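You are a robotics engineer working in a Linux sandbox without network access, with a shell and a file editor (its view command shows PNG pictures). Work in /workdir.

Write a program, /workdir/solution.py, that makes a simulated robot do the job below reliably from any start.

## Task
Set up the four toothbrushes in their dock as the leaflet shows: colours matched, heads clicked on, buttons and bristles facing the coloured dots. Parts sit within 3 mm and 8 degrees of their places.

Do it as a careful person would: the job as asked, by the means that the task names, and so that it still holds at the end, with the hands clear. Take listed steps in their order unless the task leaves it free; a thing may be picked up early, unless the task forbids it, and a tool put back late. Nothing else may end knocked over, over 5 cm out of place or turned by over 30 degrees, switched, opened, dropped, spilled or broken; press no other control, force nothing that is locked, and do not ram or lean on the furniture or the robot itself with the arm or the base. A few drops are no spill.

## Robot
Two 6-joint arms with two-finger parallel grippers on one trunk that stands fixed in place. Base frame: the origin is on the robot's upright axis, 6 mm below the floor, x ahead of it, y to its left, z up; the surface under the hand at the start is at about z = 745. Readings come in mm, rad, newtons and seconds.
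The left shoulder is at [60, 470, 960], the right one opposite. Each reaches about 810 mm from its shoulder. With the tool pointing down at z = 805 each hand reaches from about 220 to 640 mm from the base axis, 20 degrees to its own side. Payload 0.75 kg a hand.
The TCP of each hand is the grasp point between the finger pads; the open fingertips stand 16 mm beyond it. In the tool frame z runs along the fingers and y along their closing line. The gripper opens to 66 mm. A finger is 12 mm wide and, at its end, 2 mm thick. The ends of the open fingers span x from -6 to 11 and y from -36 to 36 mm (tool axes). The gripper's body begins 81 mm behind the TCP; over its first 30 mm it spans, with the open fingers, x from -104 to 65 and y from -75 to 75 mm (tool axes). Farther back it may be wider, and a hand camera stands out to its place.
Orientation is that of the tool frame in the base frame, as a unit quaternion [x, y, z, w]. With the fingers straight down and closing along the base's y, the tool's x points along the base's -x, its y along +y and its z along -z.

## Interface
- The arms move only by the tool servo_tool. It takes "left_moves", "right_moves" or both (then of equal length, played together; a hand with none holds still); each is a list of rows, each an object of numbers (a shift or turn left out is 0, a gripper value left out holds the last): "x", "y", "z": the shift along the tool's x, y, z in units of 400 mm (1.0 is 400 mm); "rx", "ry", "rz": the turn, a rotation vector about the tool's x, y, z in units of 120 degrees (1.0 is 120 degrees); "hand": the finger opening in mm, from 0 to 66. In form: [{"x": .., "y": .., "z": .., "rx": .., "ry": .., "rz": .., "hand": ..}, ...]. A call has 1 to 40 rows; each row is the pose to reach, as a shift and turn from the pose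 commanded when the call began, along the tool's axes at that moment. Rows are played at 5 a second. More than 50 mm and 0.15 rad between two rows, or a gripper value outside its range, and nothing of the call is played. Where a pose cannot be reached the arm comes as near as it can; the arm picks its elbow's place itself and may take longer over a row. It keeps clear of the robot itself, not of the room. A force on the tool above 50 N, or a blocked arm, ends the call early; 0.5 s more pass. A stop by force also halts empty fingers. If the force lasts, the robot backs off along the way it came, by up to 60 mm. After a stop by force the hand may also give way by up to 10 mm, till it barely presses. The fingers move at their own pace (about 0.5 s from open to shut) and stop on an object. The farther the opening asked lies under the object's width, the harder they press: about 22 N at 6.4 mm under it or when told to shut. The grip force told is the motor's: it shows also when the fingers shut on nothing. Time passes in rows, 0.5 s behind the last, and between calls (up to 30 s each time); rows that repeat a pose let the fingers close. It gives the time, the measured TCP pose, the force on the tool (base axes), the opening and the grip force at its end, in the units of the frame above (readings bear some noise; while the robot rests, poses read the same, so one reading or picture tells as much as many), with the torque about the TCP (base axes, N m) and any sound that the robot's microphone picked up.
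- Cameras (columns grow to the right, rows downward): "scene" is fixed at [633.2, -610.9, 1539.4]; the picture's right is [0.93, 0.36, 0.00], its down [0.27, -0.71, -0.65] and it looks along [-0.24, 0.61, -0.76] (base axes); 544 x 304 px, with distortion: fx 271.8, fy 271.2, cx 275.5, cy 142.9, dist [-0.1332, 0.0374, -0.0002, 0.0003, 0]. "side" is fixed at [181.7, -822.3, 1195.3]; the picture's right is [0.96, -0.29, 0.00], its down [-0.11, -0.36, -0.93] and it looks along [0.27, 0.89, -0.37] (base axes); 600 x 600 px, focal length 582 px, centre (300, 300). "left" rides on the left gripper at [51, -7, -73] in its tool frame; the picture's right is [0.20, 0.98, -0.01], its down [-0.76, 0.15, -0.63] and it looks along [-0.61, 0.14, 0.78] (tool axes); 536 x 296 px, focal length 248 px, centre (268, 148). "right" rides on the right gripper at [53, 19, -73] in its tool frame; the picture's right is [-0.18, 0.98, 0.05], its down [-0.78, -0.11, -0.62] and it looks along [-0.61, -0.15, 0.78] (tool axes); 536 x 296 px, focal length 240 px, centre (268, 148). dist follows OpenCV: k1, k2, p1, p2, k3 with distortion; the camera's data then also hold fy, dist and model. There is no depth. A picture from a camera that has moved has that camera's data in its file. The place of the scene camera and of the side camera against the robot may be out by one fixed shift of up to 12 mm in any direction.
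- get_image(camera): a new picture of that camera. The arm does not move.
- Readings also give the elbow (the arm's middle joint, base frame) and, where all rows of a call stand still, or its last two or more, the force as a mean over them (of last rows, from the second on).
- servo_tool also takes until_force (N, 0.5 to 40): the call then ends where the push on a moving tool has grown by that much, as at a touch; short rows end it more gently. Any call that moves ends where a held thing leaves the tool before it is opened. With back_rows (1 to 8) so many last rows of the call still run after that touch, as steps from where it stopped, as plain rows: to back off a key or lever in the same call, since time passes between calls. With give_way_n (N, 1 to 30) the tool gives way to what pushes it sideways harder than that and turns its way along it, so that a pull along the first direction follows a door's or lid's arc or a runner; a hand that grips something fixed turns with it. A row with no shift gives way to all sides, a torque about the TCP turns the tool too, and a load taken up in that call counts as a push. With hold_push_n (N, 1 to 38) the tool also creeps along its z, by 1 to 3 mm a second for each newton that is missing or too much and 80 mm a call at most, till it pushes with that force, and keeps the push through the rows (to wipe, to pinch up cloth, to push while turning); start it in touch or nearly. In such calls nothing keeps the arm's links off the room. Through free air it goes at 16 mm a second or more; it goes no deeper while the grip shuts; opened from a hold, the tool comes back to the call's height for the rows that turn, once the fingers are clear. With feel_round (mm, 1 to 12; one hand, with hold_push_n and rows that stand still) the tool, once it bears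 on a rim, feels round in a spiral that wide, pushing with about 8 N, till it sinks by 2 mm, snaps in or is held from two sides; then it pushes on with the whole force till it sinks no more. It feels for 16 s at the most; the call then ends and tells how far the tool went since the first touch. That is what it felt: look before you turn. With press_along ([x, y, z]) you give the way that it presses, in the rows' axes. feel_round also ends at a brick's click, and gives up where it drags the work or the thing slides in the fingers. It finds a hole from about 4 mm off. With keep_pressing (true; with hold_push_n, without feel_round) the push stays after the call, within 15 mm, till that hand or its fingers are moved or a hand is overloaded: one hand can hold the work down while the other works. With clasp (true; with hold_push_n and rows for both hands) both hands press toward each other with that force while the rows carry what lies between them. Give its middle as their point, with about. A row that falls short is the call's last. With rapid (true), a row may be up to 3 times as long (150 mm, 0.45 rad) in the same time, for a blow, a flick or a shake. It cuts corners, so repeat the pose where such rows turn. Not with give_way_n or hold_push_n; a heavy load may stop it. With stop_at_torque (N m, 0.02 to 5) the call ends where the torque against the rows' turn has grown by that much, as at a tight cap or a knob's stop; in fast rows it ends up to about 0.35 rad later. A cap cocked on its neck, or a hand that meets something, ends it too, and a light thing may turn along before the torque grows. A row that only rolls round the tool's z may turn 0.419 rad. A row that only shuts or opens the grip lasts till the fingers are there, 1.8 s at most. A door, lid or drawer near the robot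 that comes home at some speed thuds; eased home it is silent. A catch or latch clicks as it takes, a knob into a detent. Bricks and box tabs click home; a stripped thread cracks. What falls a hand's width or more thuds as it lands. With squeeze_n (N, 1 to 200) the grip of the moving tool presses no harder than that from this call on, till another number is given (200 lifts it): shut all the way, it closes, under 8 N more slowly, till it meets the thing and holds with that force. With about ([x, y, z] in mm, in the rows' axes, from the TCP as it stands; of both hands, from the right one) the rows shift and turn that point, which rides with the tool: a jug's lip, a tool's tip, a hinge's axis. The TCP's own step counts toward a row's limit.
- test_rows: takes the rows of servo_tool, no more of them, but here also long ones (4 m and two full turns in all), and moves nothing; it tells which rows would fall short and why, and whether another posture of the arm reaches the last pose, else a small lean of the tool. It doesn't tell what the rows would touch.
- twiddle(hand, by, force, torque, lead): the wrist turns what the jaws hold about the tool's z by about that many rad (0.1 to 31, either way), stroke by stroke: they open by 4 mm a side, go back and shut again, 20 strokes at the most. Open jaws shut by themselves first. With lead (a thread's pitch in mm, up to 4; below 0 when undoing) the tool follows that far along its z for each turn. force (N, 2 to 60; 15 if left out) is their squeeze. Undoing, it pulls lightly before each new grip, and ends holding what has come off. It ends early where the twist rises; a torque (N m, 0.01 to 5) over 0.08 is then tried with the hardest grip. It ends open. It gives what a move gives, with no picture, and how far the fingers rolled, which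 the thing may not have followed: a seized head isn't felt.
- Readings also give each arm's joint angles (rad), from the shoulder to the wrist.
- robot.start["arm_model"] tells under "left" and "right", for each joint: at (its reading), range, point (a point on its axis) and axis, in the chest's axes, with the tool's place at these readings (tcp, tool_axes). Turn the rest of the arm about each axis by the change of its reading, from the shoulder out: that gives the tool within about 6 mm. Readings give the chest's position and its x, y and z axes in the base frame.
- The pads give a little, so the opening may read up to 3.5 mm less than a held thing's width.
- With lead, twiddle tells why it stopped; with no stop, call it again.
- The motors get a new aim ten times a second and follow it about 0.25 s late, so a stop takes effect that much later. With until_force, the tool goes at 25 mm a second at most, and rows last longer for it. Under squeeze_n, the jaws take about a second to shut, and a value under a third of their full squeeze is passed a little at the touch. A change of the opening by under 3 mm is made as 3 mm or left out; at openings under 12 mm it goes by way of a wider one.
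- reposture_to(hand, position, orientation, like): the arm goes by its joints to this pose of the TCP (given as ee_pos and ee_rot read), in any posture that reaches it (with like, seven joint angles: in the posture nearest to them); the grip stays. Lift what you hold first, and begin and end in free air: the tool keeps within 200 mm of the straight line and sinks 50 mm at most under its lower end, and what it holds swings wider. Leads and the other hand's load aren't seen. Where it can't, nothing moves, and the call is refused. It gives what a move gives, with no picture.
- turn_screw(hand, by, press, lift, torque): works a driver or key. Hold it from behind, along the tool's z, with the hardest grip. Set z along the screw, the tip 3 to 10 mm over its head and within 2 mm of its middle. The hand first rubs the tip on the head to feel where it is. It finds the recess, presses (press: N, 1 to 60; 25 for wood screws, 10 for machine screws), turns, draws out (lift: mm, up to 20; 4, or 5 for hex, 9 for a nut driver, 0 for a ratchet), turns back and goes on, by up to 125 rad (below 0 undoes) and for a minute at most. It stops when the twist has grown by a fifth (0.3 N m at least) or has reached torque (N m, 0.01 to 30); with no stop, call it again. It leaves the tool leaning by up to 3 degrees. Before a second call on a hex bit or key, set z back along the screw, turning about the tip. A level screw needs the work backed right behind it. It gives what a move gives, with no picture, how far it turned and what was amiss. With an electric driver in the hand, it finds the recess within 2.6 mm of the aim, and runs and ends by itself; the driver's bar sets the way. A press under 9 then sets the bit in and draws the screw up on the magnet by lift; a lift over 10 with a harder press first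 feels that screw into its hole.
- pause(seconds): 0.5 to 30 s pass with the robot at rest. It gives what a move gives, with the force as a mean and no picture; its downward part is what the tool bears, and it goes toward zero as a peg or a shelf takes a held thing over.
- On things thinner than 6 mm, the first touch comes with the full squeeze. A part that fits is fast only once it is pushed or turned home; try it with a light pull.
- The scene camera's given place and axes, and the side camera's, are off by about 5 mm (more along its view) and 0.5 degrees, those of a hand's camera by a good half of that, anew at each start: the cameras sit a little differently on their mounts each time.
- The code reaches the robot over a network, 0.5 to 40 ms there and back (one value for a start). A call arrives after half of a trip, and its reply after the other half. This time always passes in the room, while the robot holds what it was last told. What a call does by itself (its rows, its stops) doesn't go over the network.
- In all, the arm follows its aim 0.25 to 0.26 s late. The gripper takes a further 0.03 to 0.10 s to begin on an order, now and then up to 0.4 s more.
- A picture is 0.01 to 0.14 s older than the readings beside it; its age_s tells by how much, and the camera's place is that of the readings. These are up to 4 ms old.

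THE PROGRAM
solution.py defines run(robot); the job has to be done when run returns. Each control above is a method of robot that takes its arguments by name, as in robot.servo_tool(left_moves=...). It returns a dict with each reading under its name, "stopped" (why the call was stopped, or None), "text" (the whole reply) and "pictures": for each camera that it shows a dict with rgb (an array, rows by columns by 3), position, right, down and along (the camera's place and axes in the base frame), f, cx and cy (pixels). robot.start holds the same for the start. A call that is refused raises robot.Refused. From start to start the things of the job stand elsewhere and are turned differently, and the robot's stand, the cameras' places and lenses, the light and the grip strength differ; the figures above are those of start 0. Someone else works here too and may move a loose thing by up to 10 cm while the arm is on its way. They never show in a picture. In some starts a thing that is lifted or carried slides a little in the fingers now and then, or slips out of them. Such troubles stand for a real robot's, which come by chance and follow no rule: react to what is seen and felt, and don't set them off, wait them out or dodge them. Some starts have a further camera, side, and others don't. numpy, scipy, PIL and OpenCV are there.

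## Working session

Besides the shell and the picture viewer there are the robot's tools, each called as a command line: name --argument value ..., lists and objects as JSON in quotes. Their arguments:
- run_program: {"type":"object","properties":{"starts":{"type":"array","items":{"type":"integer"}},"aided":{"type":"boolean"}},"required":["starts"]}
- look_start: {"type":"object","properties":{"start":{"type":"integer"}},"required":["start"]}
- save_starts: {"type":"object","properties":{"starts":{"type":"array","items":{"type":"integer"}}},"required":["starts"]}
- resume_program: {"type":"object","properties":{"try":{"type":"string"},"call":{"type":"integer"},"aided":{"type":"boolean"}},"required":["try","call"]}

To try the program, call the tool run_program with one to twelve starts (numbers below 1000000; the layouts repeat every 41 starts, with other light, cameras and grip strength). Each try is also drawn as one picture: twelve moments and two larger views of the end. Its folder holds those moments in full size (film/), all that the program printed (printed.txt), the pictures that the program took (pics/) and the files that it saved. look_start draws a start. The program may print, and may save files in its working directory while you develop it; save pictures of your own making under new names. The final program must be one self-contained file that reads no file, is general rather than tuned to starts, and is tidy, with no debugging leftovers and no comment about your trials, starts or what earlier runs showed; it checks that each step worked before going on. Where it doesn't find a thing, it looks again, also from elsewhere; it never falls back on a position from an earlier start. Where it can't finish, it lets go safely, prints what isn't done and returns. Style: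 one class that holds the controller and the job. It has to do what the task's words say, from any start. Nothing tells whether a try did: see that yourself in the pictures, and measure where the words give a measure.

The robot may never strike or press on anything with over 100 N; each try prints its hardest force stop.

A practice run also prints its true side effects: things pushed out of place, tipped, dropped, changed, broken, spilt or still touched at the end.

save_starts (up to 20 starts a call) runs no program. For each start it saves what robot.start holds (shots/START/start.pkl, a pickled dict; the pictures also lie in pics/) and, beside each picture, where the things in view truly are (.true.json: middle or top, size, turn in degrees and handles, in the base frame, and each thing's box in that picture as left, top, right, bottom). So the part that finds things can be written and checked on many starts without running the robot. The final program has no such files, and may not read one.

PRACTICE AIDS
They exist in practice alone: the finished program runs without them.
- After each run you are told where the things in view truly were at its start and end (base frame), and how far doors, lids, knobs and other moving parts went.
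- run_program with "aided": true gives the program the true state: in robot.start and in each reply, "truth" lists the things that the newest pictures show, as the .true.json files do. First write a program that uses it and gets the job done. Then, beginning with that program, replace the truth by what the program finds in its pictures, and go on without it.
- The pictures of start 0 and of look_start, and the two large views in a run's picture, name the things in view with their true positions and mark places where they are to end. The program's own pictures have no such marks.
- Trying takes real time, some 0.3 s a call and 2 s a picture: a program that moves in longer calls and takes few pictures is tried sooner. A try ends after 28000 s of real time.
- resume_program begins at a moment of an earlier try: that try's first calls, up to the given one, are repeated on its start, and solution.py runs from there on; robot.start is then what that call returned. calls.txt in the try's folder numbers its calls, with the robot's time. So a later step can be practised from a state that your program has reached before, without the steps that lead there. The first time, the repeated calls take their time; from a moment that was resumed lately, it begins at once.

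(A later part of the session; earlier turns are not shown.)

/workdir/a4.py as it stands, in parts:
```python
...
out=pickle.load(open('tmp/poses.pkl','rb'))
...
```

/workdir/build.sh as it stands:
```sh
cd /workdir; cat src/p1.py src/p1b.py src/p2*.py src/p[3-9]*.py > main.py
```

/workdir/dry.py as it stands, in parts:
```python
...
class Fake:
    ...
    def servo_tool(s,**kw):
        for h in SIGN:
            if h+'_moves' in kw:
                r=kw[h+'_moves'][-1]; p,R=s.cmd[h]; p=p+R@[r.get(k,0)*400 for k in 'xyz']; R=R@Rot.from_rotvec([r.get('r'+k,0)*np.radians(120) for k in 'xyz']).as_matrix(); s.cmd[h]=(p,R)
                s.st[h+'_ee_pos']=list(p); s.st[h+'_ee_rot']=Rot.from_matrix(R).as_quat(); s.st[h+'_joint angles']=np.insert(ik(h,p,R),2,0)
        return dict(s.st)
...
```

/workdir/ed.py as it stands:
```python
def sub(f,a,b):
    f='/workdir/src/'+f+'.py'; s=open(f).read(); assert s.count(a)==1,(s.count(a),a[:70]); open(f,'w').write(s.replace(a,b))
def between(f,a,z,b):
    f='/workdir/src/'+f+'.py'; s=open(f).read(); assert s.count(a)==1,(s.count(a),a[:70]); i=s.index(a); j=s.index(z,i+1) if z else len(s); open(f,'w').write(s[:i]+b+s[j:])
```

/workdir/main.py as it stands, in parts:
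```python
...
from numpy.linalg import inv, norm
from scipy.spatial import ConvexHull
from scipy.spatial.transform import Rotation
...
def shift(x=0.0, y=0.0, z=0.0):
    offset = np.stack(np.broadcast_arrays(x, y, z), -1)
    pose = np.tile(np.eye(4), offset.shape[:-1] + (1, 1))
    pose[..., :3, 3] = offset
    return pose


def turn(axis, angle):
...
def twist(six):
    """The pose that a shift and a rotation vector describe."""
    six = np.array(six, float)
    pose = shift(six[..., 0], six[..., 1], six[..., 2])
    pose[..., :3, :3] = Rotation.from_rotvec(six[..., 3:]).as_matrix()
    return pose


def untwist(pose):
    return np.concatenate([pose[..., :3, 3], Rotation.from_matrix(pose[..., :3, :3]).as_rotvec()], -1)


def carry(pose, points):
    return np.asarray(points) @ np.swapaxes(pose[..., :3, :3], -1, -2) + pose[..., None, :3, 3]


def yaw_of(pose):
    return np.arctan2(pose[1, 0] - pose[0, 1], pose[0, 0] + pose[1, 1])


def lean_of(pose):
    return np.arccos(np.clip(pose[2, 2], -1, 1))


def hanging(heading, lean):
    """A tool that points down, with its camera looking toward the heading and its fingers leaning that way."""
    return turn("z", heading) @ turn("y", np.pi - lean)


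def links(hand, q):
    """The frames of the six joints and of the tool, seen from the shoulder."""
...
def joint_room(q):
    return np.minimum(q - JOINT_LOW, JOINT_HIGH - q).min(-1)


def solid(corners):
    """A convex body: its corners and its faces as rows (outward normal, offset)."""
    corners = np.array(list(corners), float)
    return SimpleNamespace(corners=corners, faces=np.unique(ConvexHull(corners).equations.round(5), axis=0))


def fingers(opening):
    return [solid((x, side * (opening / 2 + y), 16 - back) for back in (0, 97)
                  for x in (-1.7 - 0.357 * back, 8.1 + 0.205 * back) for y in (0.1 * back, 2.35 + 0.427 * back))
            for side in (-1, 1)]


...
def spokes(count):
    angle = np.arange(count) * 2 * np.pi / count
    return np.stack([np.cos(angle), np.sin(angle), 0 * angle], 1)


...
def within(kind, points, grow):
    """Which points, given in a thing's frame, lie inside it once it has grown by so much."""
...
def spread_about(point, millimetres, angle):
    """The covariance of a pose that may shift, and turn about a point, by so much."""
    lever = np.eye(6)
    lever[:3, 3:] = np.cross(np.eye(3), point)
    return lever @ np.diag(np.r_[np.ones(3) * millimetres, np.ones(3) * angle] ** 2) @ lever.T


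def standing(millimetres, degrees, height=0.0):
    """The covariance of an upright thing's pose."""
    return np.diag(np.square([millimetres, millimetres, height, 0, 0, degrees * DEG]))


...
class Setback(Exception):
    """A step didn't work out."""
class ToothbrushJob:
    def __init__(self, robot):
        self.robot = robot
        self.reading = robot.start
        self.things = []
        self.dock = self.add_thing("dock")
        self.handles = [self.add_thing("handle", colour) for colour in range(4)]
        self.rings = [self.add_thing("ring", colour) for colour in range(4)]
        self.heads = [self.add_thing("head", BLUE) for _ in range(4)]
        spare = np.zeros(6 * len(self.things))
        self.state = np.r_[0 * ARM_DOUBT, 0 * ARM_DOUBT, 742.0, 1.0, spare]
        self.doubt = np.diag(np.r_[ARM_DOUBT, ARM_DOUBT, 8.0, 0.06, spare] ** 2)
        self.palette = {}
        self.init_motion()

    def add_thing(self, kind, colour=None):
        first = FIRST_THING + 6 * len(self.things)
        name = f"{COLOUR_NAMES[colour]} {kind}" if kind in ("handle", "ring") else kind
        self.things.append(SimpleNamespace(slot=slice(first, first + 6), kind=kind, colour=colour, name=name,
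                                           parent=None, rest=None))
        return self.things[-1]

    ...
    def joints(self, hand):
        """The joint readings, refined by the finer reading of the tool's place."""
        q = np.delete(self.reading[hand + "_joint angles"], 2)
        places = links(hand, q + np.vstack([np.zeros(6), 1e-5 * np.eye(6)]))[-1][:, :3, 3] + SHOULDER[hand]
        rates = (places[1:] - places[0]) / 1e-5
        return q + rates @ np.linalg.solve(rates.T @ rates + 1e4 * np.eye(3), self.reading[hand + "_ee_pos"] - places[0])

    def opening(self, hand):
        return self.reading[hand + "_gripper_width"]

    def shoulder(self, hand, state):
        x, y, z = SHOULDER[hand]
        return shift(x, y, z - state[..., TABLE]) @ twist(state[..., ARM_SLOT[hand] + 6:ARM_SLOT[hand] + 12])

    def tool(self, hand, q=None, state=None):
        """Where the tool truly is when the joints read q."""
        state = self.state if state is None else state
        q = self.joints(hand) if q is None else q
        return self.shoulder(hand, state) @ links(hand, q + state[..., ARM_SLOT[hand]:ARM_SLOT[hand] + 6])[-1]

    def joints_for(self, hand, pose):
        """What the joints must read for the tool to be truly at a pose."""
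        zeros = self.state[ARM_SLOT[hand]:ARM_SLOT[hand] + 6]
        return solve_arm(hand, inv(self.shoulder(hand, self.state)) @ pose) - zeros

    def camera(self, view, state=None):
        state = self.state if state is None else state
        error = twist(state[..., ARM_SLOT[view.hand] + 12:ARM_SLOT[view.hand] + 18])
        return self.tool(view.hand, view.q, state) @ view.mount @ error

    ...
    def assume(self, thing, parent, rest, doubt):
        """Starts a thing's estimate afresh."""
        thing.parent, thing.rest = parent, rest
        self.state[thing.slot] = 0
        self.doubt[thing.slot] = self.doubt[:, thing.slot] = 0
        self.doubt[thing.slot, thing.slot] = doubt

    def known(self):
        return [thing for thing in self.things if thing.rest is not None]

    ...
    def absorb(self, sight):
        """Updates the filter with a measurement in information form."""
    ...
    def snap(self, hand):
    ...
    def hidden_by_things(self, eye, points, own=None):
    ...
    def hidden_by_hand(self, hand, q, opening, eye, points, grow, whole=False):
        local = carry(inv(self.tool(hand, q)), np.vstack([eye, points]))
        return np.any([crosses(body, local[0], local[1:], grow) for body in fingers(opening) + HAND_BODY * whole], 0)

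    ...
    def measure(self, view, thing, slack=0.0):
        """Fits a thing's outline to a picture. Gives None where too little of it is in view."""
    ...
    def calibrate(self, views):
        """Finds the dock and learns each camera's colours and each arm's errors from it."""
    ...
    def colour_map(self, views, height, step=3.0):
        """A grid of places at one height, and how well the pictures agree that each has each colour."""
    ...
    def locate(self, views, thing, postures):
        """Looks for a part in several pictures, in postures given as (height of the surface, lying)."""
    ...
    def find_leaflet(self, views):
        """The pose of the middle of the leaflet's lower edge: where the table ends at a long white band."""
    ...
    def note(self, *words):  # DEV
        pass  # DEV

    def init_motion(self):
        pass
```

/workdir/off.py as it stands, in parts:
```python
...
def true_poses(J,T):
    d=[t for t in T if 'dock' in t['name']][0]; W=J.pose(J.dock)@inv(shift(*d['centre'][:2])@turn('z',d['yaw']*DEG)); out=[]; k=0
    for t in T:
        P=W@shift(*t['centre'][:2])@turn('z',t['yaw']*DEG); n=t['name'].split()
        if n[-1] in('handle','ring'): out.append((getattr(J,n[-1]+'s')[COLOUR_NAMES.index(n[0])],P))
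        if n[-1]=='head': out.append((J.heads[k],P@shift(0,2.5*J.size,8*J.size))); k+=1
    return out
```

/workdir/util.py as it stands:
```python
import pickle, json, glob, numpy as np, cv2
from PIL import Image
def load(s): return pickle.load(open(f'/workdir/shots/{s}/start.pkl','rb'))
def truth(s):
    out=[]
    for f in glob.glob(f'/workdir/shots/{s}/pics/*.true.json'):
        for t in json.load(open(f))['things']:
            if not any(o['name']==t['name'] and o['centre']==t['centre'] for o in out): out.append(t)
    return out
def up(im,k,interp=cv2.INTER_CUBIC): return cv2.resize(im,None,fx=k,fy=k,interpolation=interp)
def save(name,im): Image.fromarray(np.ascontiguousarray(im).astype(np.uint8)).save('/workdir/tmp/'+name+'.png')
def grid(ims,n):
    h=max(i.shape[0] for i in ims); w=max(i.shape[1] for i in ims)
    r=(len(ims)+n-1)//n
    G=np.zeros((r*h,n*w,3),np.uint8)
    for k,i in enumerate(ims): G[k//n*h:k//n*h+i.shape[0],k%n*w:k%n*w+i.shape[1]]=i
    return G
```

```bash
cd /workdir && cat > src/p1c.py <<'E'

# Handling: how wide the fingers open for a part, how high they take it and how deep it goes into its seat.
OPENING = {"handle": 50.0, "ring": 34.0, "head": 30.0}
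TIP_HEIGHT = {"handle": 99.0, "ring": 1.6, "head": 17.5}
DEPTH = {"handle": DOCK_TOP - HOLE_FLOOR, "ring": SHAFT_TOP - RING_SEAT, "head": SHAFT_TOP - HEAD_SEAT}

# The joints trail their command by weight and by friction (rad): a fixed share, and one per 400 mm of reach.
SAG = np.array([[0, -4, -7, 0, 0, 0], [0, -22, 0, 0, 0, 0]]) / 1000
FRICTION = np.array([[2.5, 8.5, 7, 3, 3, 4], [0, 12, 0, 0, 0, 0]]) / 1000
ROW_UNITS = {"x": 400, "y": 400, "z": 400, "rx": 120 * DEG, "ry": 120 * DEG, "rz": 120 * DEG}

# Tool poses of the right hand (x, y, z, heading and lean); the left hand mirrors them.
PARKED = (290, -470, 345, 0, 0)
SURVEY = [(330, -200, 320, 50, 0), (250, -170, 320, 0, 0), (440, -160, 320, 0, 0), (450, -200, 320, -80, -5),
          (280, -450, 300, 5, 10), (330, -400, 260, 60, 25), (450, -520, 320, 85, -5), (510, -330, 320, 140, -10),
          (490, -250, 300, 95, 0), (420, -70, 320, 70, 15)]
CAMERA_AT, CAMERA_AIM = np.array([52.0, 5.0, -73.0]), np.array([-0.63, -0.03, 0.78])

# For keeping clear of them, things are made of beads: rows of (x, y, z, radius).
BEADS = {
    "dock": np.array(list(product(np.linspace(-124, 124, 14), (-26, -9, 9, 26), [14], [18]))),
    "handle": np.array([(0, 0, z, 14.3) for z in range(10, 111, 10)] + [(0, 0, 117, 11), (0, 0, 128, 6)]
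                       + [(0, 0, z, 2.5) for z in range(136, 153, 4)]),
    "ring": np.c_[4.4 * spokes(6) + (0, 0, 4.35), np.full(6, 5.0)],
    "head": np.array([(0, 0, z, 0.3 + np.interp(z, (23, 41, 64), (7, 4, 3.4))) for z in range(6, 61, 6)]
                     + [(0, -1, BRUSH_Z, 6.7), (0, -6.5, BRUSH_Z, 6.5)]),
    "board": np.c_[np.vstack([20 * spokes(8), np.zeros(3)]) - (0, 0, HOLDER_TOP), np.full(9, 14.0)],
    "hand": np.array([(0, 0, -5, 42), (0, 0, -45, 62), (0, 0, -98, 85), (-75, 0, -110, 52), (0, 0, -180, 58)]),
    "stand": np.array(list(product((30, 90, 146), range(-600, 601, 30), [799], [40]))
                      + [(60, y, z, radius) for y in (-470, 470) for z, radius in ((870, 90), (960, 70))]),
}


def carry_beads(pose, beads):
    points = carry(pose, beads[:, :3])
    return np.concatenate([points, np.broadcast_to(beads[:, 3:], points.shape[:-1] + (1,))], -1)


def bead_gaps(first, second):
    """For each set of beads in first, the gap to the nearest of the second."""
    squares = (first[..., :3] ** 2).sum(-1)[..., None] + (second[:, :3] ** 2).sum(1) - 2 * first[..., :3] @ second[:, :3].T
    return (np.sqrt(abs(squares)) - first[..., 3:] - second[:, 3]).min((1, 2), initial=99)


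def body_gaps(poses, bodies, beads):
    """For each pose of some convex bodies, the gap to the nearest bead."""
    local = carry(inv(poses), beads[:, :3])
    gaps = np.full(local.shape[:2], 99.0)
    for body in bodies:
        middle = body.corners.mean(0)
        near = ((local - middle) ** 2).sum(2) < (norm(body.corners - middle, axis=1).max() + 45 + beads[:, 3]) ** 2
        gaps[near] = np.minimum(gaps[near], (local[near] @ body.faces[:, :3].T + body.faces[:, 3]).max(1))
    return (gaps - beads[:, 3] * (gaps < 99)).min(1, initial=99)


def mirrored(hand, x, y, z, heading, lean):
    return shift(x, y * SIDE[hand], z) @ hanging(heading * SIDE[hand] * DEG, lean * DEG)


def ease(count):
    return (1 - np.cos(np.linspace(0, np.pi, count + 1)[1:, None])) / 2
E
cat > src/p3.py <<'E'

    # ---- Moving the arms ----

    def lead(self, hand, q, way):
        """How far the command has to lead the joints for them to arrive at q, moving the given way."""
        reach = (UPPER_ARM * np.sin(q[..., 1:2] + UPPER_ARM_BEND) + 180 * np.sin(q[..., 1:2] + q[..., 2:3])) / 400
        trim = np.where(way > 0, *self.trim[hand]) * abs(way)
        return SAG[0] + SAG[1] * reach + way * (FRICTION[0] + FRICTION[1] * reach) + trim

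    def anchor(self, hand):
        """Commands the present pose outright, since rows only tell changes of the command."""
        q = self.joints(hand)
        q = q + self.lead(hand, q, 0 * q)
        self.command[hand] = links(hand, q)[-1]
        pose = shift(*SHOULDER[hand]) @ self.command[hand]
        self.reading = self.robot.reposture_to(hand=hand, position=pose[:3, 3].tolist(), like=np.insert(q, 2, 0).tolist(),
                                               orientation=Rotation.from_matrix(pose[:3, :3]).as_quat().tolist())

    def send(self, hand, poses, opening=None):
        """Plays commanded poses."""
        rows = [{key: float(value / unit) for (key, unit), value in zip(ROW_UNITS.items(), change)}
                for change in untwist(inv(self.command[hand]) @ poses)]
        if opening is not None:
            rows[0]["hand"] = float(opening)
        self.reading = self.robot.servo_tool(**{hand + "_moves": rows})
        self.command[hand] = poses[-1]
        self.note("reply")  # DEV
        if self.reading["stopped"]:
            self.anchor(hand)
            raise Setback(f"the {hand} arm was stopped")

    def grip(self, hand, opening):
        """Opens or shuts the fingers and waits till they stand still."""
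        for _ in range(3):
            before = self.opening(hand)
            self.send(hand, np.array([self.command[hand]] * 3), opening)
            if min(abs(self.opening(hand) - opening), abs(self.opening(hand) - before)) < 1:
                break

    def follow(self, hand, path, extra=0.0):
        """Takes the joints along a path and lets them come to rest."""
        ways = [np.zeros(6)]
        for step in np.diff([self.joints(hand), *path], axis=0):
            ways.append(np.clip(ways[-1] + step / 0.001, -1, 1))
        commands = path + self.lead(hand, path, np.array(ways[1:])) + extra
        self.send(hand, links(hand, np.vstack([commands, commands[[-1, -1]]]))[-1])
        return ways[-1]

    def swing(self, hand, goal):
        """Turns all joints evenly to the goal."""
        start = self.joints(hand)
        poses = links(hand, np.linspace(start, goal, 21))[-1]
        steps = untwist(inv(poses[:-1]) @ poses[1:])
        rows = 32 * max(norm(steps[:, :3], axis=1).max() / 34, norm(steps[:, 3:], axis=1).max() / 0.115)
        pieces = int(rows / 32) + 1
        for end in np.linspace(start, goal, pieces + 1)[1:]:
            self.follow(hand, start + ease(int(rows / pieces) + 5) * (end - start))
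            start = end
        self.trim[hand] *= 0.5

    def slide(self, hand, pose):
        """Moves the tool straight to a pose."""
        start = self.tool(hand)
        change = untwist(inv(start) @ pose)
        count = min(int(1 + np.sqrt(norm(change[:3])) + 25 * norm(change[3:])), 38)
        path = self.joints_for(hand, start @ twist(ease(count) * change))
        if joint_room(path).min() < -0.1:
            raise Setback(f"the {hand} arm can't reach that far")
        return path[-1], self.follow(hand, path)

    def settle(self, hand, pose, tolerance, point=(0, 0, 16)):
        """In free air, corrects the tool's pose till a point that rides on it is within the tolerance."""
        for attempt in range(8):
            goal, way = self.slide(hand, pose)
            error = np.clip(goal - self.joints(hand), -0.004, 0.004)
            self.trim[hand] = np.clip(self.trim[hand] + 0.5 * error * [way > 0.9, way < -0.9], -0.01, 0.01)
            miss = carry(pose, [point])[0] - carry(self.tool(hand), [point])[0]
            self.note("step", hand, miss, error, way)  # DEV
            if norm(miss * (1, 1, 0.6)) < tolerance * (1 + attempt / 6):
                return
        if norm(miss) > 4:
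            raise Setback(f"something is in the way of the {hand} hand")

    # ---- Keeping clear ----

    def held(self, hand):
        return next((thing for thing in self.known() if thing.parent == hand), None)

    def beads(self, thing):
        return carry_beads(self.pose(thing), self.size * BEADS[thing.kind])

    def arm_beads(self, hand, q):
        elbow, wrist = (carry(self.shoulder(hand, self.state), frame[..., None, :3, 3]) for frame in links(hand, q)[2:4])
        points = elbow + np.linspace(0, 1, 7)[:, None] * (wrist - elbow)
        return np.concatenate([points, np.full(points.shape[:-1] + (1,), 52.0)], -1)

    def whole_arm(self, hand, q):
        return np.vstack([self.arm_beads(hand, q), carry_beads(self.tool(hand, q), BEADS["hand"])])

    def obstacles(self, *left_out):
        """The beads of everything but the arms."""
        stand = carry_beads(shift(z=-self.state[TABLE]), BEADS["stand"])
        things = [self.beads(thing) for thing in self.known() if thing not in left_out]
        return np.vstack([stand, self.scenery, self.board, *things])

    def clearance(self, hand, q, opening, obstacles, load=None, floor=0.0):
        """For rows of joint angles, the least gap that the arm, hand and load leave to obstacles and table."""
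        tools, jaws = self.tool(hand, q), solid(np.vstack([finger.corners for finger in fingers(opening)]))
        gaps = [body_gaps(tools, [jaws] + HAND_BODY, obstacles), bead_gaps(self.arm_beads(hand, q), obstacles),
                carry(tools, np.vstack([body.corners for body in HAND_BODY]))[..., 2].min(1),
                carry(tools, jaws.corners)[..., 2].min(1) - floor]
        if load:
            beads = carry_beads(tools @ inv(self.tool(hand)), self.beads(load))
            gaps += [bead_gaps(beads, obstacles), (beads[..., 2] - beads[..., 3]).min(1) - floor]
        return np.min(gaps, axis=0)

    def travel(self, hand, goal, opening=None):
        """Takes the arm to these joint angles by the shortest way that keeps well clear of everything."""
        if opening is not None and opening < self.opening(hand) - 3:
            self.grip(hand, opening)
        load = self.held(hand)
        obstacles = np.vstack([self.obstacles(load), self.whole_arm(OTHER[hand], self.joints(OTHER[hand]))])
        nodes = [self.joints(hand), goal]
        for pose in self.tool(hand, np.array(nodes)):
            inward = SHOULDER[hand][:2] - pose[:2, 3]
            raised = self.joints_for(hand, np.array([shift(*inward / norm(inward) * back, up) @ pose for up, back
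                                                     in product((40, 90, 150, 220, 300), (0, 60, 160))]))
            nodes += list(raised[joint_room(raised) > 0])
        nodes = np.array(nodes)
        marks = np.hstack([self.tool(hand, nodes)[:, :3, 3], 80 * nodes])
        lengths = norm(marks[:, None] - marks, axis=2)
        ends = self.clearance(hand, nodes[:2], self.opening(hand), obstacles, load)
        costs, shortfalls = lengths + 50, {}
        while True:
            previous, route = dijkstra(costs, indices=1, return_predecessors=True)[1], [0]
            while route[-1] != 1:
                route.append(previous[route[-1]])
            unchecked = [edge for edge in zip(route, route[1:]) if edge not in shortfalls]
            if not unchecked:
                break
            i, j = unchecked[0]
            path = np.linspace(nodes[i], nodes[j], int(3 + lengths[i, j] / 14))
            away = norm(self.tool(hand, path)[:, None, :3, 3] - marks[:2, :3], axis=2)
            wanted = np.minimum((ends - 1 + 0.15 * np.maximum(away - 20, 0)).min(1), 25)
            shortfalls[i, j] = max(0, (wanted - self.clearance(hand, path, self.opening(hand), obstacles, load)).max())
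            costs[i, j] = costs[j, i] = costs[i, j] + 15 * shortfalls[i, j] ** 2
        self.note("travel", hand, len(route) - 1, len(shortfalls), ends, max(shortfalls[e] for e in zip(route, route[1:])))  # DEV
        if max(shortfalls[edge] for edge in zip(route, route[1:])) > 18:
            raise Setback(f"there is no free way for the {hand} arm")
        for node in route[1:]:
            self.swing(hand, nodes[node])
        if opening is not None and opening > self.opening(hand) + 3:
            self.grip(hand, opening)

    def parking(self, hand):
        return self.joints_for(hand, mirrored(hand, *PARKED))

    def park(self, hand):
        if abs(self.parking(hand) - self.joints(hand)).max() > 0.12:
            self.travel(hand, self.parking(hand))
E
cat > src/p4.py <<'E'

    # ---- Looking ----

    def track(self, view, thing, closely):
        """Updates a thing's pose from a picture. Tells whether it is there, or None if it is out of view."""
        sight = self.measure(view, thing)
        if closely and not (sight and sight.good and sight.fit > 0.85):
            for slack in self.slacks(thing):
                wider = self.measure(view, thing, slack)
                if wider and wider.good and wider.fit > max(0.6, sight.fit + 0.1 if sight and sight.good else 0):
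                    self.note("slack", thing.name, sight and round(sight.fit, 2), round(wider.fit, 2), wider.change)  # DEV
                    self.doubt[thing.slot, thing.slot] += slack
                    sight = wider
                    if wider.fit > 0.75:
                        break
        self.note("sight", thing, sight, closely)  # DEV
        if sight and sight.good and (closely or sight.fit > 0.7):
            self.absorb(sight)
        return sight and sight.good

    def slacks(self, thing):
        """Covariances for a thing that has shifted a little, or rather more."""
        if thing.parent in ("left", "right"):
            pads = carry(inv(self.pose(thing)) @ self.tool(thing.parent), [(3, 0, 13)])[0]
            return [spread_about(pads, 1.5, 3 * DEG), spread_about(pads, (2, 2, 6), 10 * DEG)]
        if thing.parent or lean_of(self.pose(thing)) > 0.3:
            return [spread_about((0, 0, 0), (1.5, 1.5, 3), np.array([2, 2, 8]) * DEG)]
        return [standing(4, 2 if thing is self.dock else 10)]

    def look(self, hand, *wanted):
        """Takes a picture and updates all that it shows. Tells for each wanted thing whether it is there."""
        view = self.snap(hand)
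        self.note("look", view)  # DEV
        self.doubt[:TABLE, :TABLE] += np.diag(np.r_[ARM_DOUBT, ARM_DOUBT] * 0.004) ** 2
        sight = self.measure(view, SimpleNamespace(kind="fingers", opening=view.opening)) if not self.held(hand) else None
        if sight and sight.good:
            self.absorb(sight)
        seen = {}
        for thing in self.known():
            seen[thing.slot.start] = there = self.track(view, thing, thing in wanted or thing is self.dock)
            if there or there is not None and norm(self.pose(thing)[:3, 3] - self.camera(view)[:3, 3]) < 350:
                thing.misses = 0 if there else thing.misses + 1
        self.note("looked", view, wanted)  # DEV
        return [seen[thing.slot.start] for thing in wanted]

    def vantage(self, hand, thing, height, wish, other_q):
        """The cost and joint angles of the best free view of a thing; wish prices the directions to the eye."""
        point = carry(self.pose(thing), [(0, 0, height * self.size)])[0]
        heading, lean, distance = np.array(list(product(np.arange(-180, 180, 15) * DEG, np.arange(-30, 61, 15) * DEG,
                                                        (140, 180, 230, 300, 390, 500)))).T
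        poses = shift(*point) @ hanging(heading, lean) @ shift(*-(CAMERA_AT + distance[:, None] * CAMERA_AIM).T)
        q, eyes = self.joints_for(hand, poses), carry(poses, [CAMERA_AT])[:, 0]
        ways = (eyes - point) / distance[:, None]
        costs = distance / 120 + 1.5 * abs(ways[:, 2] - 0.5) + wish(ways)
        order = [i for i in np.argsort(costs) if joint_room(q[i]) > 0.03]
        obstacles = np.vstack([self.obstacles(), self.whole_arm(OTHER[hand], other_q) + (0, 0, 0, 45)])
        screens = np.vstack([self.scenery, self.arm_beads(OTHER[hand], other_q)])
        for i in np.array(order)[self.clearance(hand, q[order], 66, obstacles) > 30] if order else ():
            across = np.cross(ways[i], (0, 0, 1))
            spots = point + 15 * ways[i] + np.outer((-8, 0, 8), across / norm(across))
            hidden = self.hidden_by_hand(OTHER[hand], other_q, self.opening(OTHER[hand]), eyes[i], spots, 2, True)
            hidden |= self.hidden_by_things(eyes[i], spots + 12 * ways[i], thing)
            if not hidden.any() and bead_gaps(np.c_[np.linspace(point, eyes[i], 20), np.zeros(20)][None], screens) > 0:
                return costs[i], q[i]
        return np.inf, None

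    def inspect(self, thing, tries=2):
        """Looks at a part from close by, if possible from its front. Tells whether it is there."""
        front = -self.pose(thing)[:3, 1] * (thing.kind == "handle")
        used = []

        def wish(ways):
            return 5 * np.maximum(0.7 - ways @ front, 0) + sum(10 * np.maximum(ways @ way - 0.7, 0) for way in used)

        for _ in range(tries):
            options = {hand: self.vantage(hand, thing, COLOUR_MIDDLE[thing.kind][2], wish, self.parking(OTHER[hand]))
                       for hand in SIDE if not self.held(hand)}
            hand = min(options, key=lambda hand: options[hand][0])
            if options[hand][1] is None:
                return None
            self.park(OTHER[hand])
            self.travel(hand, options[hand][1], 66)
            if self.look(hand, thing)[0]:
                return True
            used.append(-self.tool(hand)[:3, :3] @ CAMERA_AIM)
        return False

    def survey(self):
        """Pictures of the whole table from both hands; each survey after the first looks from new places."""
        views = []
        for hand in SIDE:
            self.park(OTHER[hand])
            for place in SURVEY if not self.held(hand) else ():
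                place = place + self.random.uniform(-1, 1, 5) * (40, 60, 0, 25, 10) * (self.surveys > 0)
                q = self.joints_for(hand, shift(z=(0, 25, 50)) @ mirrored(hand, *place))
                free = (joint_room(q) > -0.05) & (self.clearance(hand, q, 66, self.obstacles()) > 25)
                if free.any():
                    self.travel(hand, q[free][0], 66)
                    views.append(self.snap(hand))
        self.surveys += 1
        return views

    def map_scenery(self, views):
        """Finds what else stands on the table, and where the table is bare."""
        leaflet, (places, votes) = self.find_leaflet(views), self.colour_map(views, 0, 6.0)
        sheet = np.array(list(product(np.linspace(-1, 1, 16) * (200 * self.size + 10),
                                      np.linspace(0, 305 * self.size, 12), [-17], [26])))
        bare = np.uint8(cv2.medianBlur(votes[..., WOOD].copy(), 3) > 0.2)
        room = 6 * cv2.distanceTransform(bare, cv2.DIST_L2, 3)
        self.spots = places[::3, ::3][room[::3, ::3] > 50]
        covered = cv2.morphologyEx(1 - bare, cv2.MORPH_OPEN, np.ones((5, 5)))
        rim = places[(covered > cv2.erode(covered, np.ones((3, 3)))) & (places[..., 0] > 600)]
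        rim = rim[(abs(carry(inv(leaflet), rim)[:, 0]) > 200 * self.size + 45)
                  & ~within("dock", carry(inv(self.pose(self.dock)), rim) / self.size, 40)]
        posts = [(x, y, z, 25) for x, y in np.unique(np.round(rim[:, :2] / 30), axis=0) * 30 for z in range(20, 200, 40)]
        self.scenery = np.vstack([carry_beads(leaflet @ turn("x", 54 * DEG), sheet), *posts])

    def find_everything(self):
        """Surveys the table till the places of the dock and of all the parts are known."""
        for attempt in range(3):
            views = self.survey()
            if not (self.find_dock(views) if self.palette else self.calibrate(views)):
                continue
            self.map_scenery(views)
            for thing in self.known()[1:]:
                sights = [sight for sight in (self.measure(view, thing) for view in views) if sight]
                if not thing.parent and sum(sight.merit for sight in sights if sight.good) < 0.06 * len(sights):
                    self.forget(thing)
                thing.misses = 0
            for postures in ([(0, False)], [(HOLDER_TOP, False)], [(0, True)], [(HOLDER_TOP, True)]):
                pass
            for thing in self.handles + self.heads + self.rings:
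                if thing.rest is None:
                    self.locate(views, thing, [(HOLDER_TOP * (thing.kind == "head"), False)])
            if not len(self.board):
                self.board = np.vstack([self.board] + [carry_beads(self.pose(head), BEADS["board"])
                                                       for head in self.heads if head.rest is not None])
            if len(self.known()) == len(self.things):
                return

    def find_dock(self, views):
        return True

    def forget(self, thing):
        for other in self.things:
            if other.parent is thing:
                self.forget(other)
        thing.parent = thing.rest = None

    # ---- Planning how to get a part to its seat ----

    def grasps(self, thing):
        """Tool poses in an upright part's frame, and what each costs."""
        lean, heading = np.array(list(product(np.arange(-20, 71, 10) * DEG, np.arange(0, 360, 10) * DEG))).T
        along = 4.9 * np.clip(lean / (50 * DEG), -1, 1)
        height = TIP_HEIGHT[thing.kind] * self.size + (4.9 - abs(along)) * abs(np.sin(lean))
        grasps = shift(z=height) @ hanging(heading, lean) @ shift(-3.2 - along, 0, -16)
        keep = np.ones(len(grasps), bool)
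        if thing.kind == "head":
            brush = self.size * BEADS["head"][-2:]
            keep &= body_gaps(grasps, fingers(13 * self.size), brush) > 1.5
            for back in range(20, 71, 10):
                keep &= body_gaps(grasps @ shift(z=-back), fingers(OPENING["head"]), brush) > 4
        return grasps[keep], 0.35 * (lean[keep] - 8 * DEG) ** 2

    def handling_costs(self, thing, hand, tools, obstacles=None):
        """What it costs to take or leave a part with the tool at these poses. Without obstacles, a first guess."""
        room = joint_room(self.joints_for(hand, tools))
        gap = np.full(room.shape, 11.0)
        if obstacles is not None and (room > 0).any():
            able = room > 0
            moves = [tools[able] @ shift(z=-back) for back in (0, 22, 45, 70)]
            q = self.joints_for(hand, np.array(moves + [shift(z=up) @ tools[able] for up in (20, 40, 60)]))
            room[able] = joint_room(q).min(0)
            gaps = self.clearance(hand, q.reshape(-1, 6), OPENING[thing.kind], obstacles, floor=-20)
            gap[able] = gaps.reshape(len(q), -1).min(0)
        costs = 12 * np.maximum(0.25 - room, 0) ** 2 + np.maximum(14 - gap, 0) ** 2 / 90 + np.maximum(3 - gap, 0)
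        return np.where((room > 0) & (gap > -4), costs, np.inf)

    def staging_places(self, thing):
        """Poses in which a part may be put down on bare table for a new grasp."""
        spots = self.spots[(self.spots[:, 0] < 520) & (abs(self.spots[:, 1]) < 380)]
        beads = np.c_[spots + (0, 0, 30), 0 * spots[:, 0]][:, None]
        room = bead_gaps(beads, self.obstacles(thing))
        chosen = []
        for i in np.argsort(0.08 * norm(spots - (340, 0, 0), axis=1) - room):
            if room[i] > 38 and len(chosen) < 10 and all(norm(spots[i] - spot) > 80 for spot in chosen):
                chosen.append(spots[i])
        return [shift(*spot) @ turn("z", yaw) for spot in chosen for yaw in np.arange(0, 360, 30) * DEG]

    def plan(self, thing, base):
        """The first step of the cheapest chain of carries that brings a part to its seat on the base."""
        seat = self.pose(base) @ self.seat(thing, base)
        goals = [seat @ turn("z", yaw) for yaw in np.arange(0, 360 if thing.kind == "ring" else 1, 30) * DEG]
        places = np.array(goals + self.staging_places(thing))
        final = np.arange(len(places)) < len(goals)
        grasps, prices = self.grasps(thing)
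        if thing.parent in ("left", "right"):
            grasps, prices = np.vstack([grasps, [inv(self.pose(thing)) @ self.tool(thing.parent)]]), np.r_[prices, 0]

        def costs_at(pose, obstacles=None):
            return np.concatenate([prices + self.handling_costs(thing, hand, pose[..., None, :, :] @ grasps, obstacles)
                                   for hand in SIDE], -1)

        def around(parent):
            below = [other for other in self.things if parent in (other, other.parent)] if parent in self.handles else []
            return self.obstacles(thing, *below)

        costs, checked = costs_at(places), set()
        if thing.parent in ("left", "right"):
            first = np.where([hand == thing.parent and i == len(grasps) - 1 for hand in SIDE
                              for i in range(len(grasps))], 0, np.inf)
        else:
            first = costs_at(self.pose(thing), around(thing.parent))
        while True:
            onward = np.where(final, 0, np.inf)
            for _ in range(4):
                holding = 1 + (costs + onward[:, None]).min(0)
                onward = np.where(final, 0, (costs + holding).min(1))
            total, chain = (first + holding).min(), []
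            while total < np.inf and len(chain) < 5 and not (chain and final[chain[-1][1]]):
                grasp = ((costs[chain[-1][1]] if chain else first) + holding).argmin()
                chain.append((grasp, (costs[:, grasp] + onward).argmin()))
            unchecked = [place for _, place in chain if place not in checked]
            if not unchecked:
                break
            checked.add(unchecked[-1])
            costs[unchecked[-1]] = costs_at(places[unchecked[-1]], around(base if final[unchecked[-1]] else None))
        if not chain:
            return SimpleNamespace(cost=np.inf)
        grasp, place = chain[0]
        return SimpleNamespace(cost=total, thing=thing, hand=list(SIDE)[grasp // len(grasps)], base=base,
                               grasp=grasps[grasp % len(grasps)], place=places[place], final=final[place],
                               chain=[("LR"[g // len(grasps)], round(180 - lean_of(grasps[g % len(grasps)]) / DEG), round(float(costs[p, g]), 1)) for g, p in chain], first=first[grasp], checked=len(checked),  # DEV
                               )

    def seat(self, thing, base):
        """Where a part belongs, in the frame of the dock or handle that takes it."""
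        if thing.kind == "handle":
            return shift(*self.size * np.array([(base.order.index(thing.colour) - 1.5) * PITCH, HOLE_Y, HOLE_FLOOR]))
        facing = turn("z", yaw_of(inv(self.pose(base)) @ self.pose(self.dock)))
        return shift(z=self.size * (RING_SEAT if thing.kind == "ring" else HEAD_SEAT)) @ facing
E
python3 - <<'E'
from ed import *
sub('p1','from scipy.spatial import ConvexHull','from scipy.sparse.csgraph import dijkstra\nfrom scipy.spatial import ConvexHull')
sub('p2','''        self.init_motion()
''','''        self.scenery = self.board = np.zeros((0, 4))
        self.spots = np.zeros((0, 3))
        self.command = {}
        self.trim = {hand: np.zeros((2, 6)) for hand in SIDE}
        self.surveys = 0
        self.random = np.random.default_rng(0)
''')
sub('p2','parent=None, rest=None))','parent=None, rest=None, misses=0))')
E
cat > d7.py <<'E'
from off import *
def fake(s):
    J=ToothbrushJob(SimpleNamespace(start=load(s))); T=truth(s); d=[t for t in T if 'dock' in t['name']][0]
    J.state[SIZE]=d['size'][0]/276; J.state[TABLE]=d['foot_top_z'][0]; J.dock.order=[0,1,2,3]
    J.assume(J.dock,None,shift(*d['centre'][:2])@turn('z',d['yaw']*DEG),standing(1,1))
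    for t,P in true_poses(J,T): J.assume(t,None,P,standing(1,1))
    l=[t for t in T if t['name']=='leaflet']
    if l:
        l=l[0]; L=shift(*l['centre'][:2])@turn('z',l['yaw']*DEG)@shift(y=-l['size'][1]/2)
        J.scenery=carry_beads(L@turn('x',54*DEG),np.array(list(product(np.linspace(-1, 1, 16) * (200 * J.size + 10),np.linspace(0, 305 * J.size, 12), [-17], [26]))))
    J.board=np.vstack([J.board]+[carry_beads(J.pose(h),BEADS['board']) for h in J.heads if h.rest is not None])
    J.spots=np.array(list(product(range(320,600,18),range(-450,450,18),[0.])))
    return J,bool(l)
if __name__=='__main__':
  for s in eval(sys.argv[1]):
    J,l=fake(s); t0=time.time(); o=''; n=0
    far=sorted(range(4),key=lambda c:-min(norm((J.pose(J.dock)@J.seat(J.handles[c],J.dock))[:2,3]-SHOULDER[h][:2]) for h in SIDE))
    for kind in ('handle','ring','head'):
        for c in far:
            base=J.dock if kind=='handle' else J.handles[c]
            C=[h for h in J.heads if h.parent is None] if kind=='head' else [getattr(J,kind+'s')[c]]
            P=[J.plan(t,base) for t in C if t.rest is not None]; t=C[0]
            if P:
                p=min(P,key=lambda p:p.cost)
                if p.cost<99:
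                    t=p.thing; n+=len(p.chain)
                    o+=' '+''.join(f'{a}{b}' for a,b,_ in p.chain)+(f'[{p.first:.1f},{p.chain[-1][2]}]' if max(p.first,p.chain[-1][2])>1 else '')
                else: o+=' NONE'
            J.assume(t,base,J.seat(t,base),standing(1,1))
        o+=' |'
    print(s,l,round(time.time()-t0),n,o,flush=True)
E
(timeout 550 python3 d7.py "range(0,12,2)" > tmp/o1 2>&1 & sleep 1; timeout 550 python3 d7.py "range(1,12,2)" > tmp/o2 2>&1; wait; cat tmp/o1 tmp/o2)
```

```text
Traceback (most recent call last):
  File "/workdir/d7.py", line 16, in <module>
    J,l=fake(s); t0=time.time(); o=''; n=0
        ~~~~^^^
  File "/workdir/d7.py", line 10, in fake
    J.scenery=carry_beads(L@turn('x',54*DEG),np.array(list(product(np.linspace(-1, 1, 16) * (200 * J.size + 10),np.linspace(0, 305 * J.size, 12), [-17], [26]))))
              ^^^^^^^^^^^
NameError: name 'carry_beads' is not defined. Did you mean: 'carry_rows'?
Traceback (most recent call last):
  File "/workdir/d7.py", line 16, in <module>
    J,l=fake(s); t0=time.time(); o=''; n=0
        ~~~~^^^
  File "/workdir/d7.py", line 11, in fake
    J.board=np.vstack([J.board]+[carry_beads(J.pose(h),BEADS['board']) for h in J.heads if h.rest is not None])
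                                 ^^^^^^^^^^^
NameError: name 'carry_beads' is not defined. Did you mean: 'carry_rows'?
```

```bash
cd /workdir && cat > build.sh <<'E'
cd /workdir; cat src/p1.py src/p1b.py src/p1c.py src/p2.py src/p2b.py src/p[3-9]*.py > main.$$ && mv main.$$ main.py
E
(timeout 550 python3 d7.py "range(0,12,2)" > tmp/o1 2>&1 & sleep 1; timeout 550 python3 d7.py "range(1,12,2)" > tmp/o2 2>&1; wait; cat tmp/o1 tmp/o2)
```

```text
0 True 7 14  L30 L30 L10 L10 | L30 L40 L20 L30 | R10L40 R10L20 R60 R60 |
2 True 11 13  L10 L10 L10 L10 | R10 R30 R40 L10 | R20 L50 L50[1.0,0.2] R0L40 |
4 True 8 16  L10L30 L10R10 L10R10 L10R20 | R30 R20 R10 R10 | R40 R20 R0 R0 |
6 True 8 12  L30 L10 L10 L10 | R40 R30 L20 R20 | R50 R50 R50 R40 |
8 False 5 16  L50 L30 L10 L10 | L50[1.3,1.4] R10L30 R10L20 L20 | R10L50 R60[1.0,0.5] R10L30 R60 |
10 True 12 14  L10 L10 L10 L10 | R0[4.5,0.0] R20 R30 R40 | R0 R30 R0L30 R0L30 |
1 False 7 13  L10 L10 L10 L10 | L40 L30 L10 R20L10 | L20 L40 L30 R50 |
3 False 6 15  L20 L10 L10 L10 | L20 R10L10 R40 R30 | R0L20 R10L10 L40 R30 |
5 False 49 15  L50 R60 L30 L10 | L50[1.8,3.9] R20L40 R40 L20 | R0L60 R0L50 R50 R50 |
7 False 6 14  L20L30 L10 L10 L10 | R40 R30 R30 R30 | R50 R30 R10L10 R30 |
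9 True 21 14  L10R50 L10R30 L30 L30 | R50[1.2,1.3] R40 R20 R10 | R60 R50 R30 R10 |
11 True 7 13  L50 L30 L20 L10 | L40 L30 R40 R20 | R0L40 R60 R50 R30 |
```

```bash
cd /workdir && python3 - <<'E'
from ed import *
sub('p4','''        gap = np.full(room.shape, 11.0)
        if obstacles is not None and (room > 0).any():
            able = room > 0
''','''        gap = np.minimum(lowest(tools, HAND_BODY), 11)
        able = (room > 0) & (gap > -4)
        if obstacles is not None and able.any():
''')
sub('p3','''                carry(tools, np.vstack([body.corners for body in HAND_BODY]))[..., 2].min(1),
                carry(tools, jaws.corners)[..., 2].min(1) - floor]''','''                lowest(tools, HAND_BODY), lowest(tools, [jaws]) - floor]''')
sub('p1c','def mirrored(','''def lowest(poses, bodies):
    return (poses[..., 2, :3] @ np.vstack([body.corners for body in bodies]).T).min(-1) + poses[..., 2, 3]


def mirrored(''')
E
(timeout 550 python3 d7.py "range(12,41,2)" > tmp/o1 2>&1 & sleep 1; timeout 550 python3 d7.py "range(13,41,2)" > tmp/o2 2>&1; wait; cat tmp/o1 tmp/o2 | grep "\[\|NONE\|Err")
```

```text
18 False 6 14  L50 L40 L20 L10 | L50[1.2,1.4] L30 R10L20 R40 | R0L50 R60 R60 R50 |
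20 False 4 11  L10L60 L50 L30 L20 | NONE R50[1.2,0.9] R40 R30 | NONE R60 R50 R50 |
24 False 5 12  L20 L10 L10 L10 | R40 R30 R20 R20 | R50 R30 R50[1.2,0.2] R20 |
34 True 8 14  L10R30 L70R20[4.8,0.0] L30R10 L30 | R30 R20 R10 | R50 R20 R50 R0 |
15 False 6 16  L10 L10 L10 L20 | L10 L40[1.0,0.1] L30 L40 | R0L10 R10L10 R0L10 R10L10 |
29 False 5 15  L30 L30 L40 L30 | L30 L40 NONE L30 | R10L30 R10L30 R50L30 R30L30 |
31 False 6 15  L60 L40 L10L30 L10 | NONE L40 R30L30 R20L10 | L20L60 L50 L50 R50 |
35 False 5 16  L20 L10 L10 L10 | R30L20 L30 R30 R20 | R0L30 R20L20 R60[1.5,0.3] R0L20 |
```

```bash
cd /workdir && cat > d8.py <<'E'
from d7 import *
def show(J,t,P,obs,tag):
    G,pr=J.grasps(t); out=[]
    for h in SIDE:
        T=P@G; q=J.joints_for(h,T); d=norm(P[:2,3]-SHOULDER[h][:2]); rad=np.arctan2(*(P[:2,3]-SHOULDER[h][:2])[::-1])
        W=norm(T[:,:3,3]-HAND_LENGTH*T[:,:3,2]-J.shoulder(h,J.state)[:3,3],axis=1)
        q2=q.copy(); q2[:,2]=np.maximum(q2[:,2],.8); ok=(W<606)&(joint_room(q2)>-.06)
        if not ok.any(): continue
        gs=np.array([body_gaps(T[ok],[b],obs) for b in [solid(np.vstack([f.corners for f in fingers(OPENING[t.kind])]))]+HAND_BODY]+[lowest(T[ok],HAND_BODY)]).T
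        for k in np.argsort(-gs.min(1))[:4]:
            i=np.flatnonzero(ok)[k]; out.append(f"{h[0]} d{d:.0f} th{180-lean_of(G[i])/DEG:.0f} off{(np.arctan2(-T[i,0,1],T[i,1,1])-rad)/DEG:.0f} W{W[i]:.0f} q{q[i].round(2)} gap{gs[k].round()}")
    print(tag,P[:3,3].round(),round(J.size,2)); print('\n'.join('   '+o for o in out))
for s,k in ((20,0),(31,0),(5,0),(29,2),(10,0),(34,1)):
    J,l=fake(s); far=sorted(range(4),key=lambda c:-min(norm((J.pose(J.dock)@J.seat(J.handles[c],J.dock))[:2,3]-SHOULDER[h][:2]) for h in SIDE)); c=far[k]
    if s==34: t=J.handles[c]; show(J,t,J.pose(t),J.obstacles(t),'34 pick'); print([J.pose(h)[:2,3] for h in J.handles]); continue
    for t in J.handles: J.assume(t,J.dock,J.seat(t,J.dock),standing(1,1))
    t=J.rings[c]
    if s in(20,31,5): show(J,t,J.pose(J.handles[c])@J.seat(t,J.handles[c]),J.obstacles(t,J.handles[c]),f'{s} seat')
    else: show(J,t,J.pose(t),J.obstacles(t),f'{s} pick'); print(carry(inv(J.pose(J.dock)),[J.pose(t)[:3,3]]),[norm(J.pose(h)[:2,3]-J.pose(t)[:2,3]).round() for h in J.heads])
E
python3 d8.py
```

```text
20 seat [687.  21. 145.] 1.07
   l d772 th70 off-21 W590 q[ 0.5   1.14  0.65  1.26  0.49 -1.4 ] gap[ 12.  32.  35.  99.  99. 115.]
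   l d772 th60 off-11 W595 q[ 0.56  1.12  0.58  0.53  0.46 -0.61] gap[  8.  22.  30.  99.  99. 132.]
   l d772 th70 off-11 W577 q[ 0.55  1.06  0.82  1.37  0.26 -1.46] gap[  5.  18.  26.  99.  99. 115.]
   l d772 th60 off-1 W590 q[ 0.61  1.09  0.66  0.08  0.35 -0.09] gap[ -3.  13.  21.  99.  46. 132.]
   r d797 th70 off5 W598 q[ 0.64  1.21  0.52  0.52  0.22 -0.55] gap[ -2.  10.  17.  34.  34. 115.]
   r d797 th70 off-5 W598 q[ 0.69  1.21  0.52 -0.53  0.22  0.56] gap[-14.  -7.  11.  27.  13. 115.]
31 seat [721.  87. 143.] 1.06
   l d764 th70 off-26 W591 q[ 0.38  1.14  0.65  1.26  0.59 -1.43] gap[  4.  17.  26.  99.  99. 113.]
   l d764 th70 off-16 W574 q[ 0.43  1.04  0.85  1.41  0.36 -1.53] gap[ -3.   8.  18.  35.  33. 113.]
   l d764 th60 off-16 W592 q[ 0.44  1.09  0.63  0.69  0.51 -0.81] gap[ -3.  12.  20.  99.  45. 130.]
   l d764 th60 off24 W603 q[ 0.65  1.21  0.39 -0.75  0.72  0.91] gap[ -7.  20.  -0.  41.  13. 130.]
5 seat [664.  29. 125.] 0.92
   l d747 th60 off-28 W592 q[ 0.49  1.14  0.62  0.96  0.68 -1.19] gap[ 10.  30.  46.  99.  99. 112.]
   l d747 th70 off-28 W579 q[ 0.47  1.11  0.8   1.44  0.61 -1.66] gap[ 8. 29. 41. 99. 99. 95.]
   l d747 th50 off-18 W599 q[ 0.55  1.15  0.5   0.47  0.72 -0.62] gap[  5.  19.  30.  99.  99. 129.]
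   l d747 th60 off-18 W576 q[ 0.53  1.04  0.82  0.94  0.44 -1.1 ] gap[  5.  16.  30.  99.  99. 112.]
   r d783 th70 off16 W595 q[ 0.6   1.21  0.58  1.19  0.39 -1.3 ] gap[ 8. 29. 41. 99. 99. 95.]
   r d783 th60 off6 W602 q[ 0.66  1.24  0.41  0.29  0.46 -0.33] gap[  5.  16.  30.  99.  99. 112.]
   r d783 th70 off6 W585 q[ 0.65  1.15  0.72  1.18  0.15 -1.23] gap[ 3. 15. 31. 99. 99. 95.]
   r d783 th60 off-4 W601 q[ 0.71  1.23  0.44 -0.17  0.43  0.2 ] gap[ -5.   2.  23.  99.  34. 112.]
29 pick [ 663. -141.    0.] 1.05
   r d687 th30 off-11 W587 q[ 0.53  1.17  0.7  -0.16  0.76  0.3 ] gap[ -1.  -8. -11.  54.   7.  38.]
   r d687 th30 off-1 W585 q[ 0.5   1.16  0.72 -0.01  0.73  0.02] gap[  0.  -6. -14.  49.   5.  38.]
   r d687 th40 off29 W577 q[ 0.39  1.15  0.82  0.64  0.68 -1.03] gap[ -1. -17.  -8.  38.   5.  22.]
   r d687 th40 off-11 W559 q[ 0.54  1.07  0.99 -0.36  0.42  0.51] gap[ -2. -19.  -9.  34.   2.  22.]
[[-178.95 -187.28    0.  ]] [np.float64(98.0), np.float64(84.0), np.float64(87.0), np.float64(139.0)]
10 pick [ 436. -136.    0.] 0.93
   l d713 th50 off-27 W579 q[ 0.89  1.2   0.79  0.92  0.57 -1.25] gap[-4. 16. 21. 66.  7.  4.]
   l d713 th40 off-17 W589 q[ 0.95  1.22  0.67  0.4   0.62 -0.61] gap[-4. 25. 27. 51. 17. 21.]
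   l d713 th40 off-7 W583 q[ 0.99  1.18  0.75  0.19  0.53 -0.27] gap[-5. 33. 19. 47.  7. 21.]
   l d713 th40 off3 W582 q[ 1.03  1.18  0.76 -0.09  0.51  0.13] gap[-7. 37. 22. 43.  2. 21.]
   r d503 th0 off13 W506 q[ 0.73  0.8   1.36  0.    0.98 -0.23] gap[ 1. 21.  2. 99. 50. 79.]
   r d503 th0 off23 W506 q[ 0.73  0.8   1.36  0.    0.98 -0.41] gap[ 0. 21.  2. 99. 50. 79.]
   r d503 th0 off-167 W500 q[ 0.72  0.78  1.4  -0.    0.96  2.91] gap[ 0. 21. 55. 21. 50. 79.]
   r d503 th0 off-157 W500 q[ 0.72  0.78  1.4  -0.    0.96  2.73] gap[ 0. 21. 53. 21. 50. 79.]
[[122.31 178.05   0.  ]] [np.float64(39.0), np.float64(102.0), np.float64(137.0), np.float64(189.0)]
34 pick [682. 164.   0.] 1.0
   l d693 th70 off46 W574 q[ 0.71  1.11  0.85 -1.39  0.98  1.81] gap[ 1. 69. 99. 99. 39. 68.]
   l d693 th60 off46 W582 q[ 0.69  1.09  0.76 -1.12  0.97  1.56] gap[ 0. 61. 99. 99. 99. 85.]
   l d693 th50 off46 W595 q[ 0.65  1.13  0.58 -0.84  1.05  1.29] gap[  0.  54.  99.  99.  99. 102.]
   l d693 th70 off36 W546 q[ 0.68  0.99  1.1  -1.58  0.78  1.95] gap[-4. 61. 45. 99. 14. 68.]
[array([314., 243.]), array([658., 207.]), array([682., 164.]), array([419., 170.])]
```

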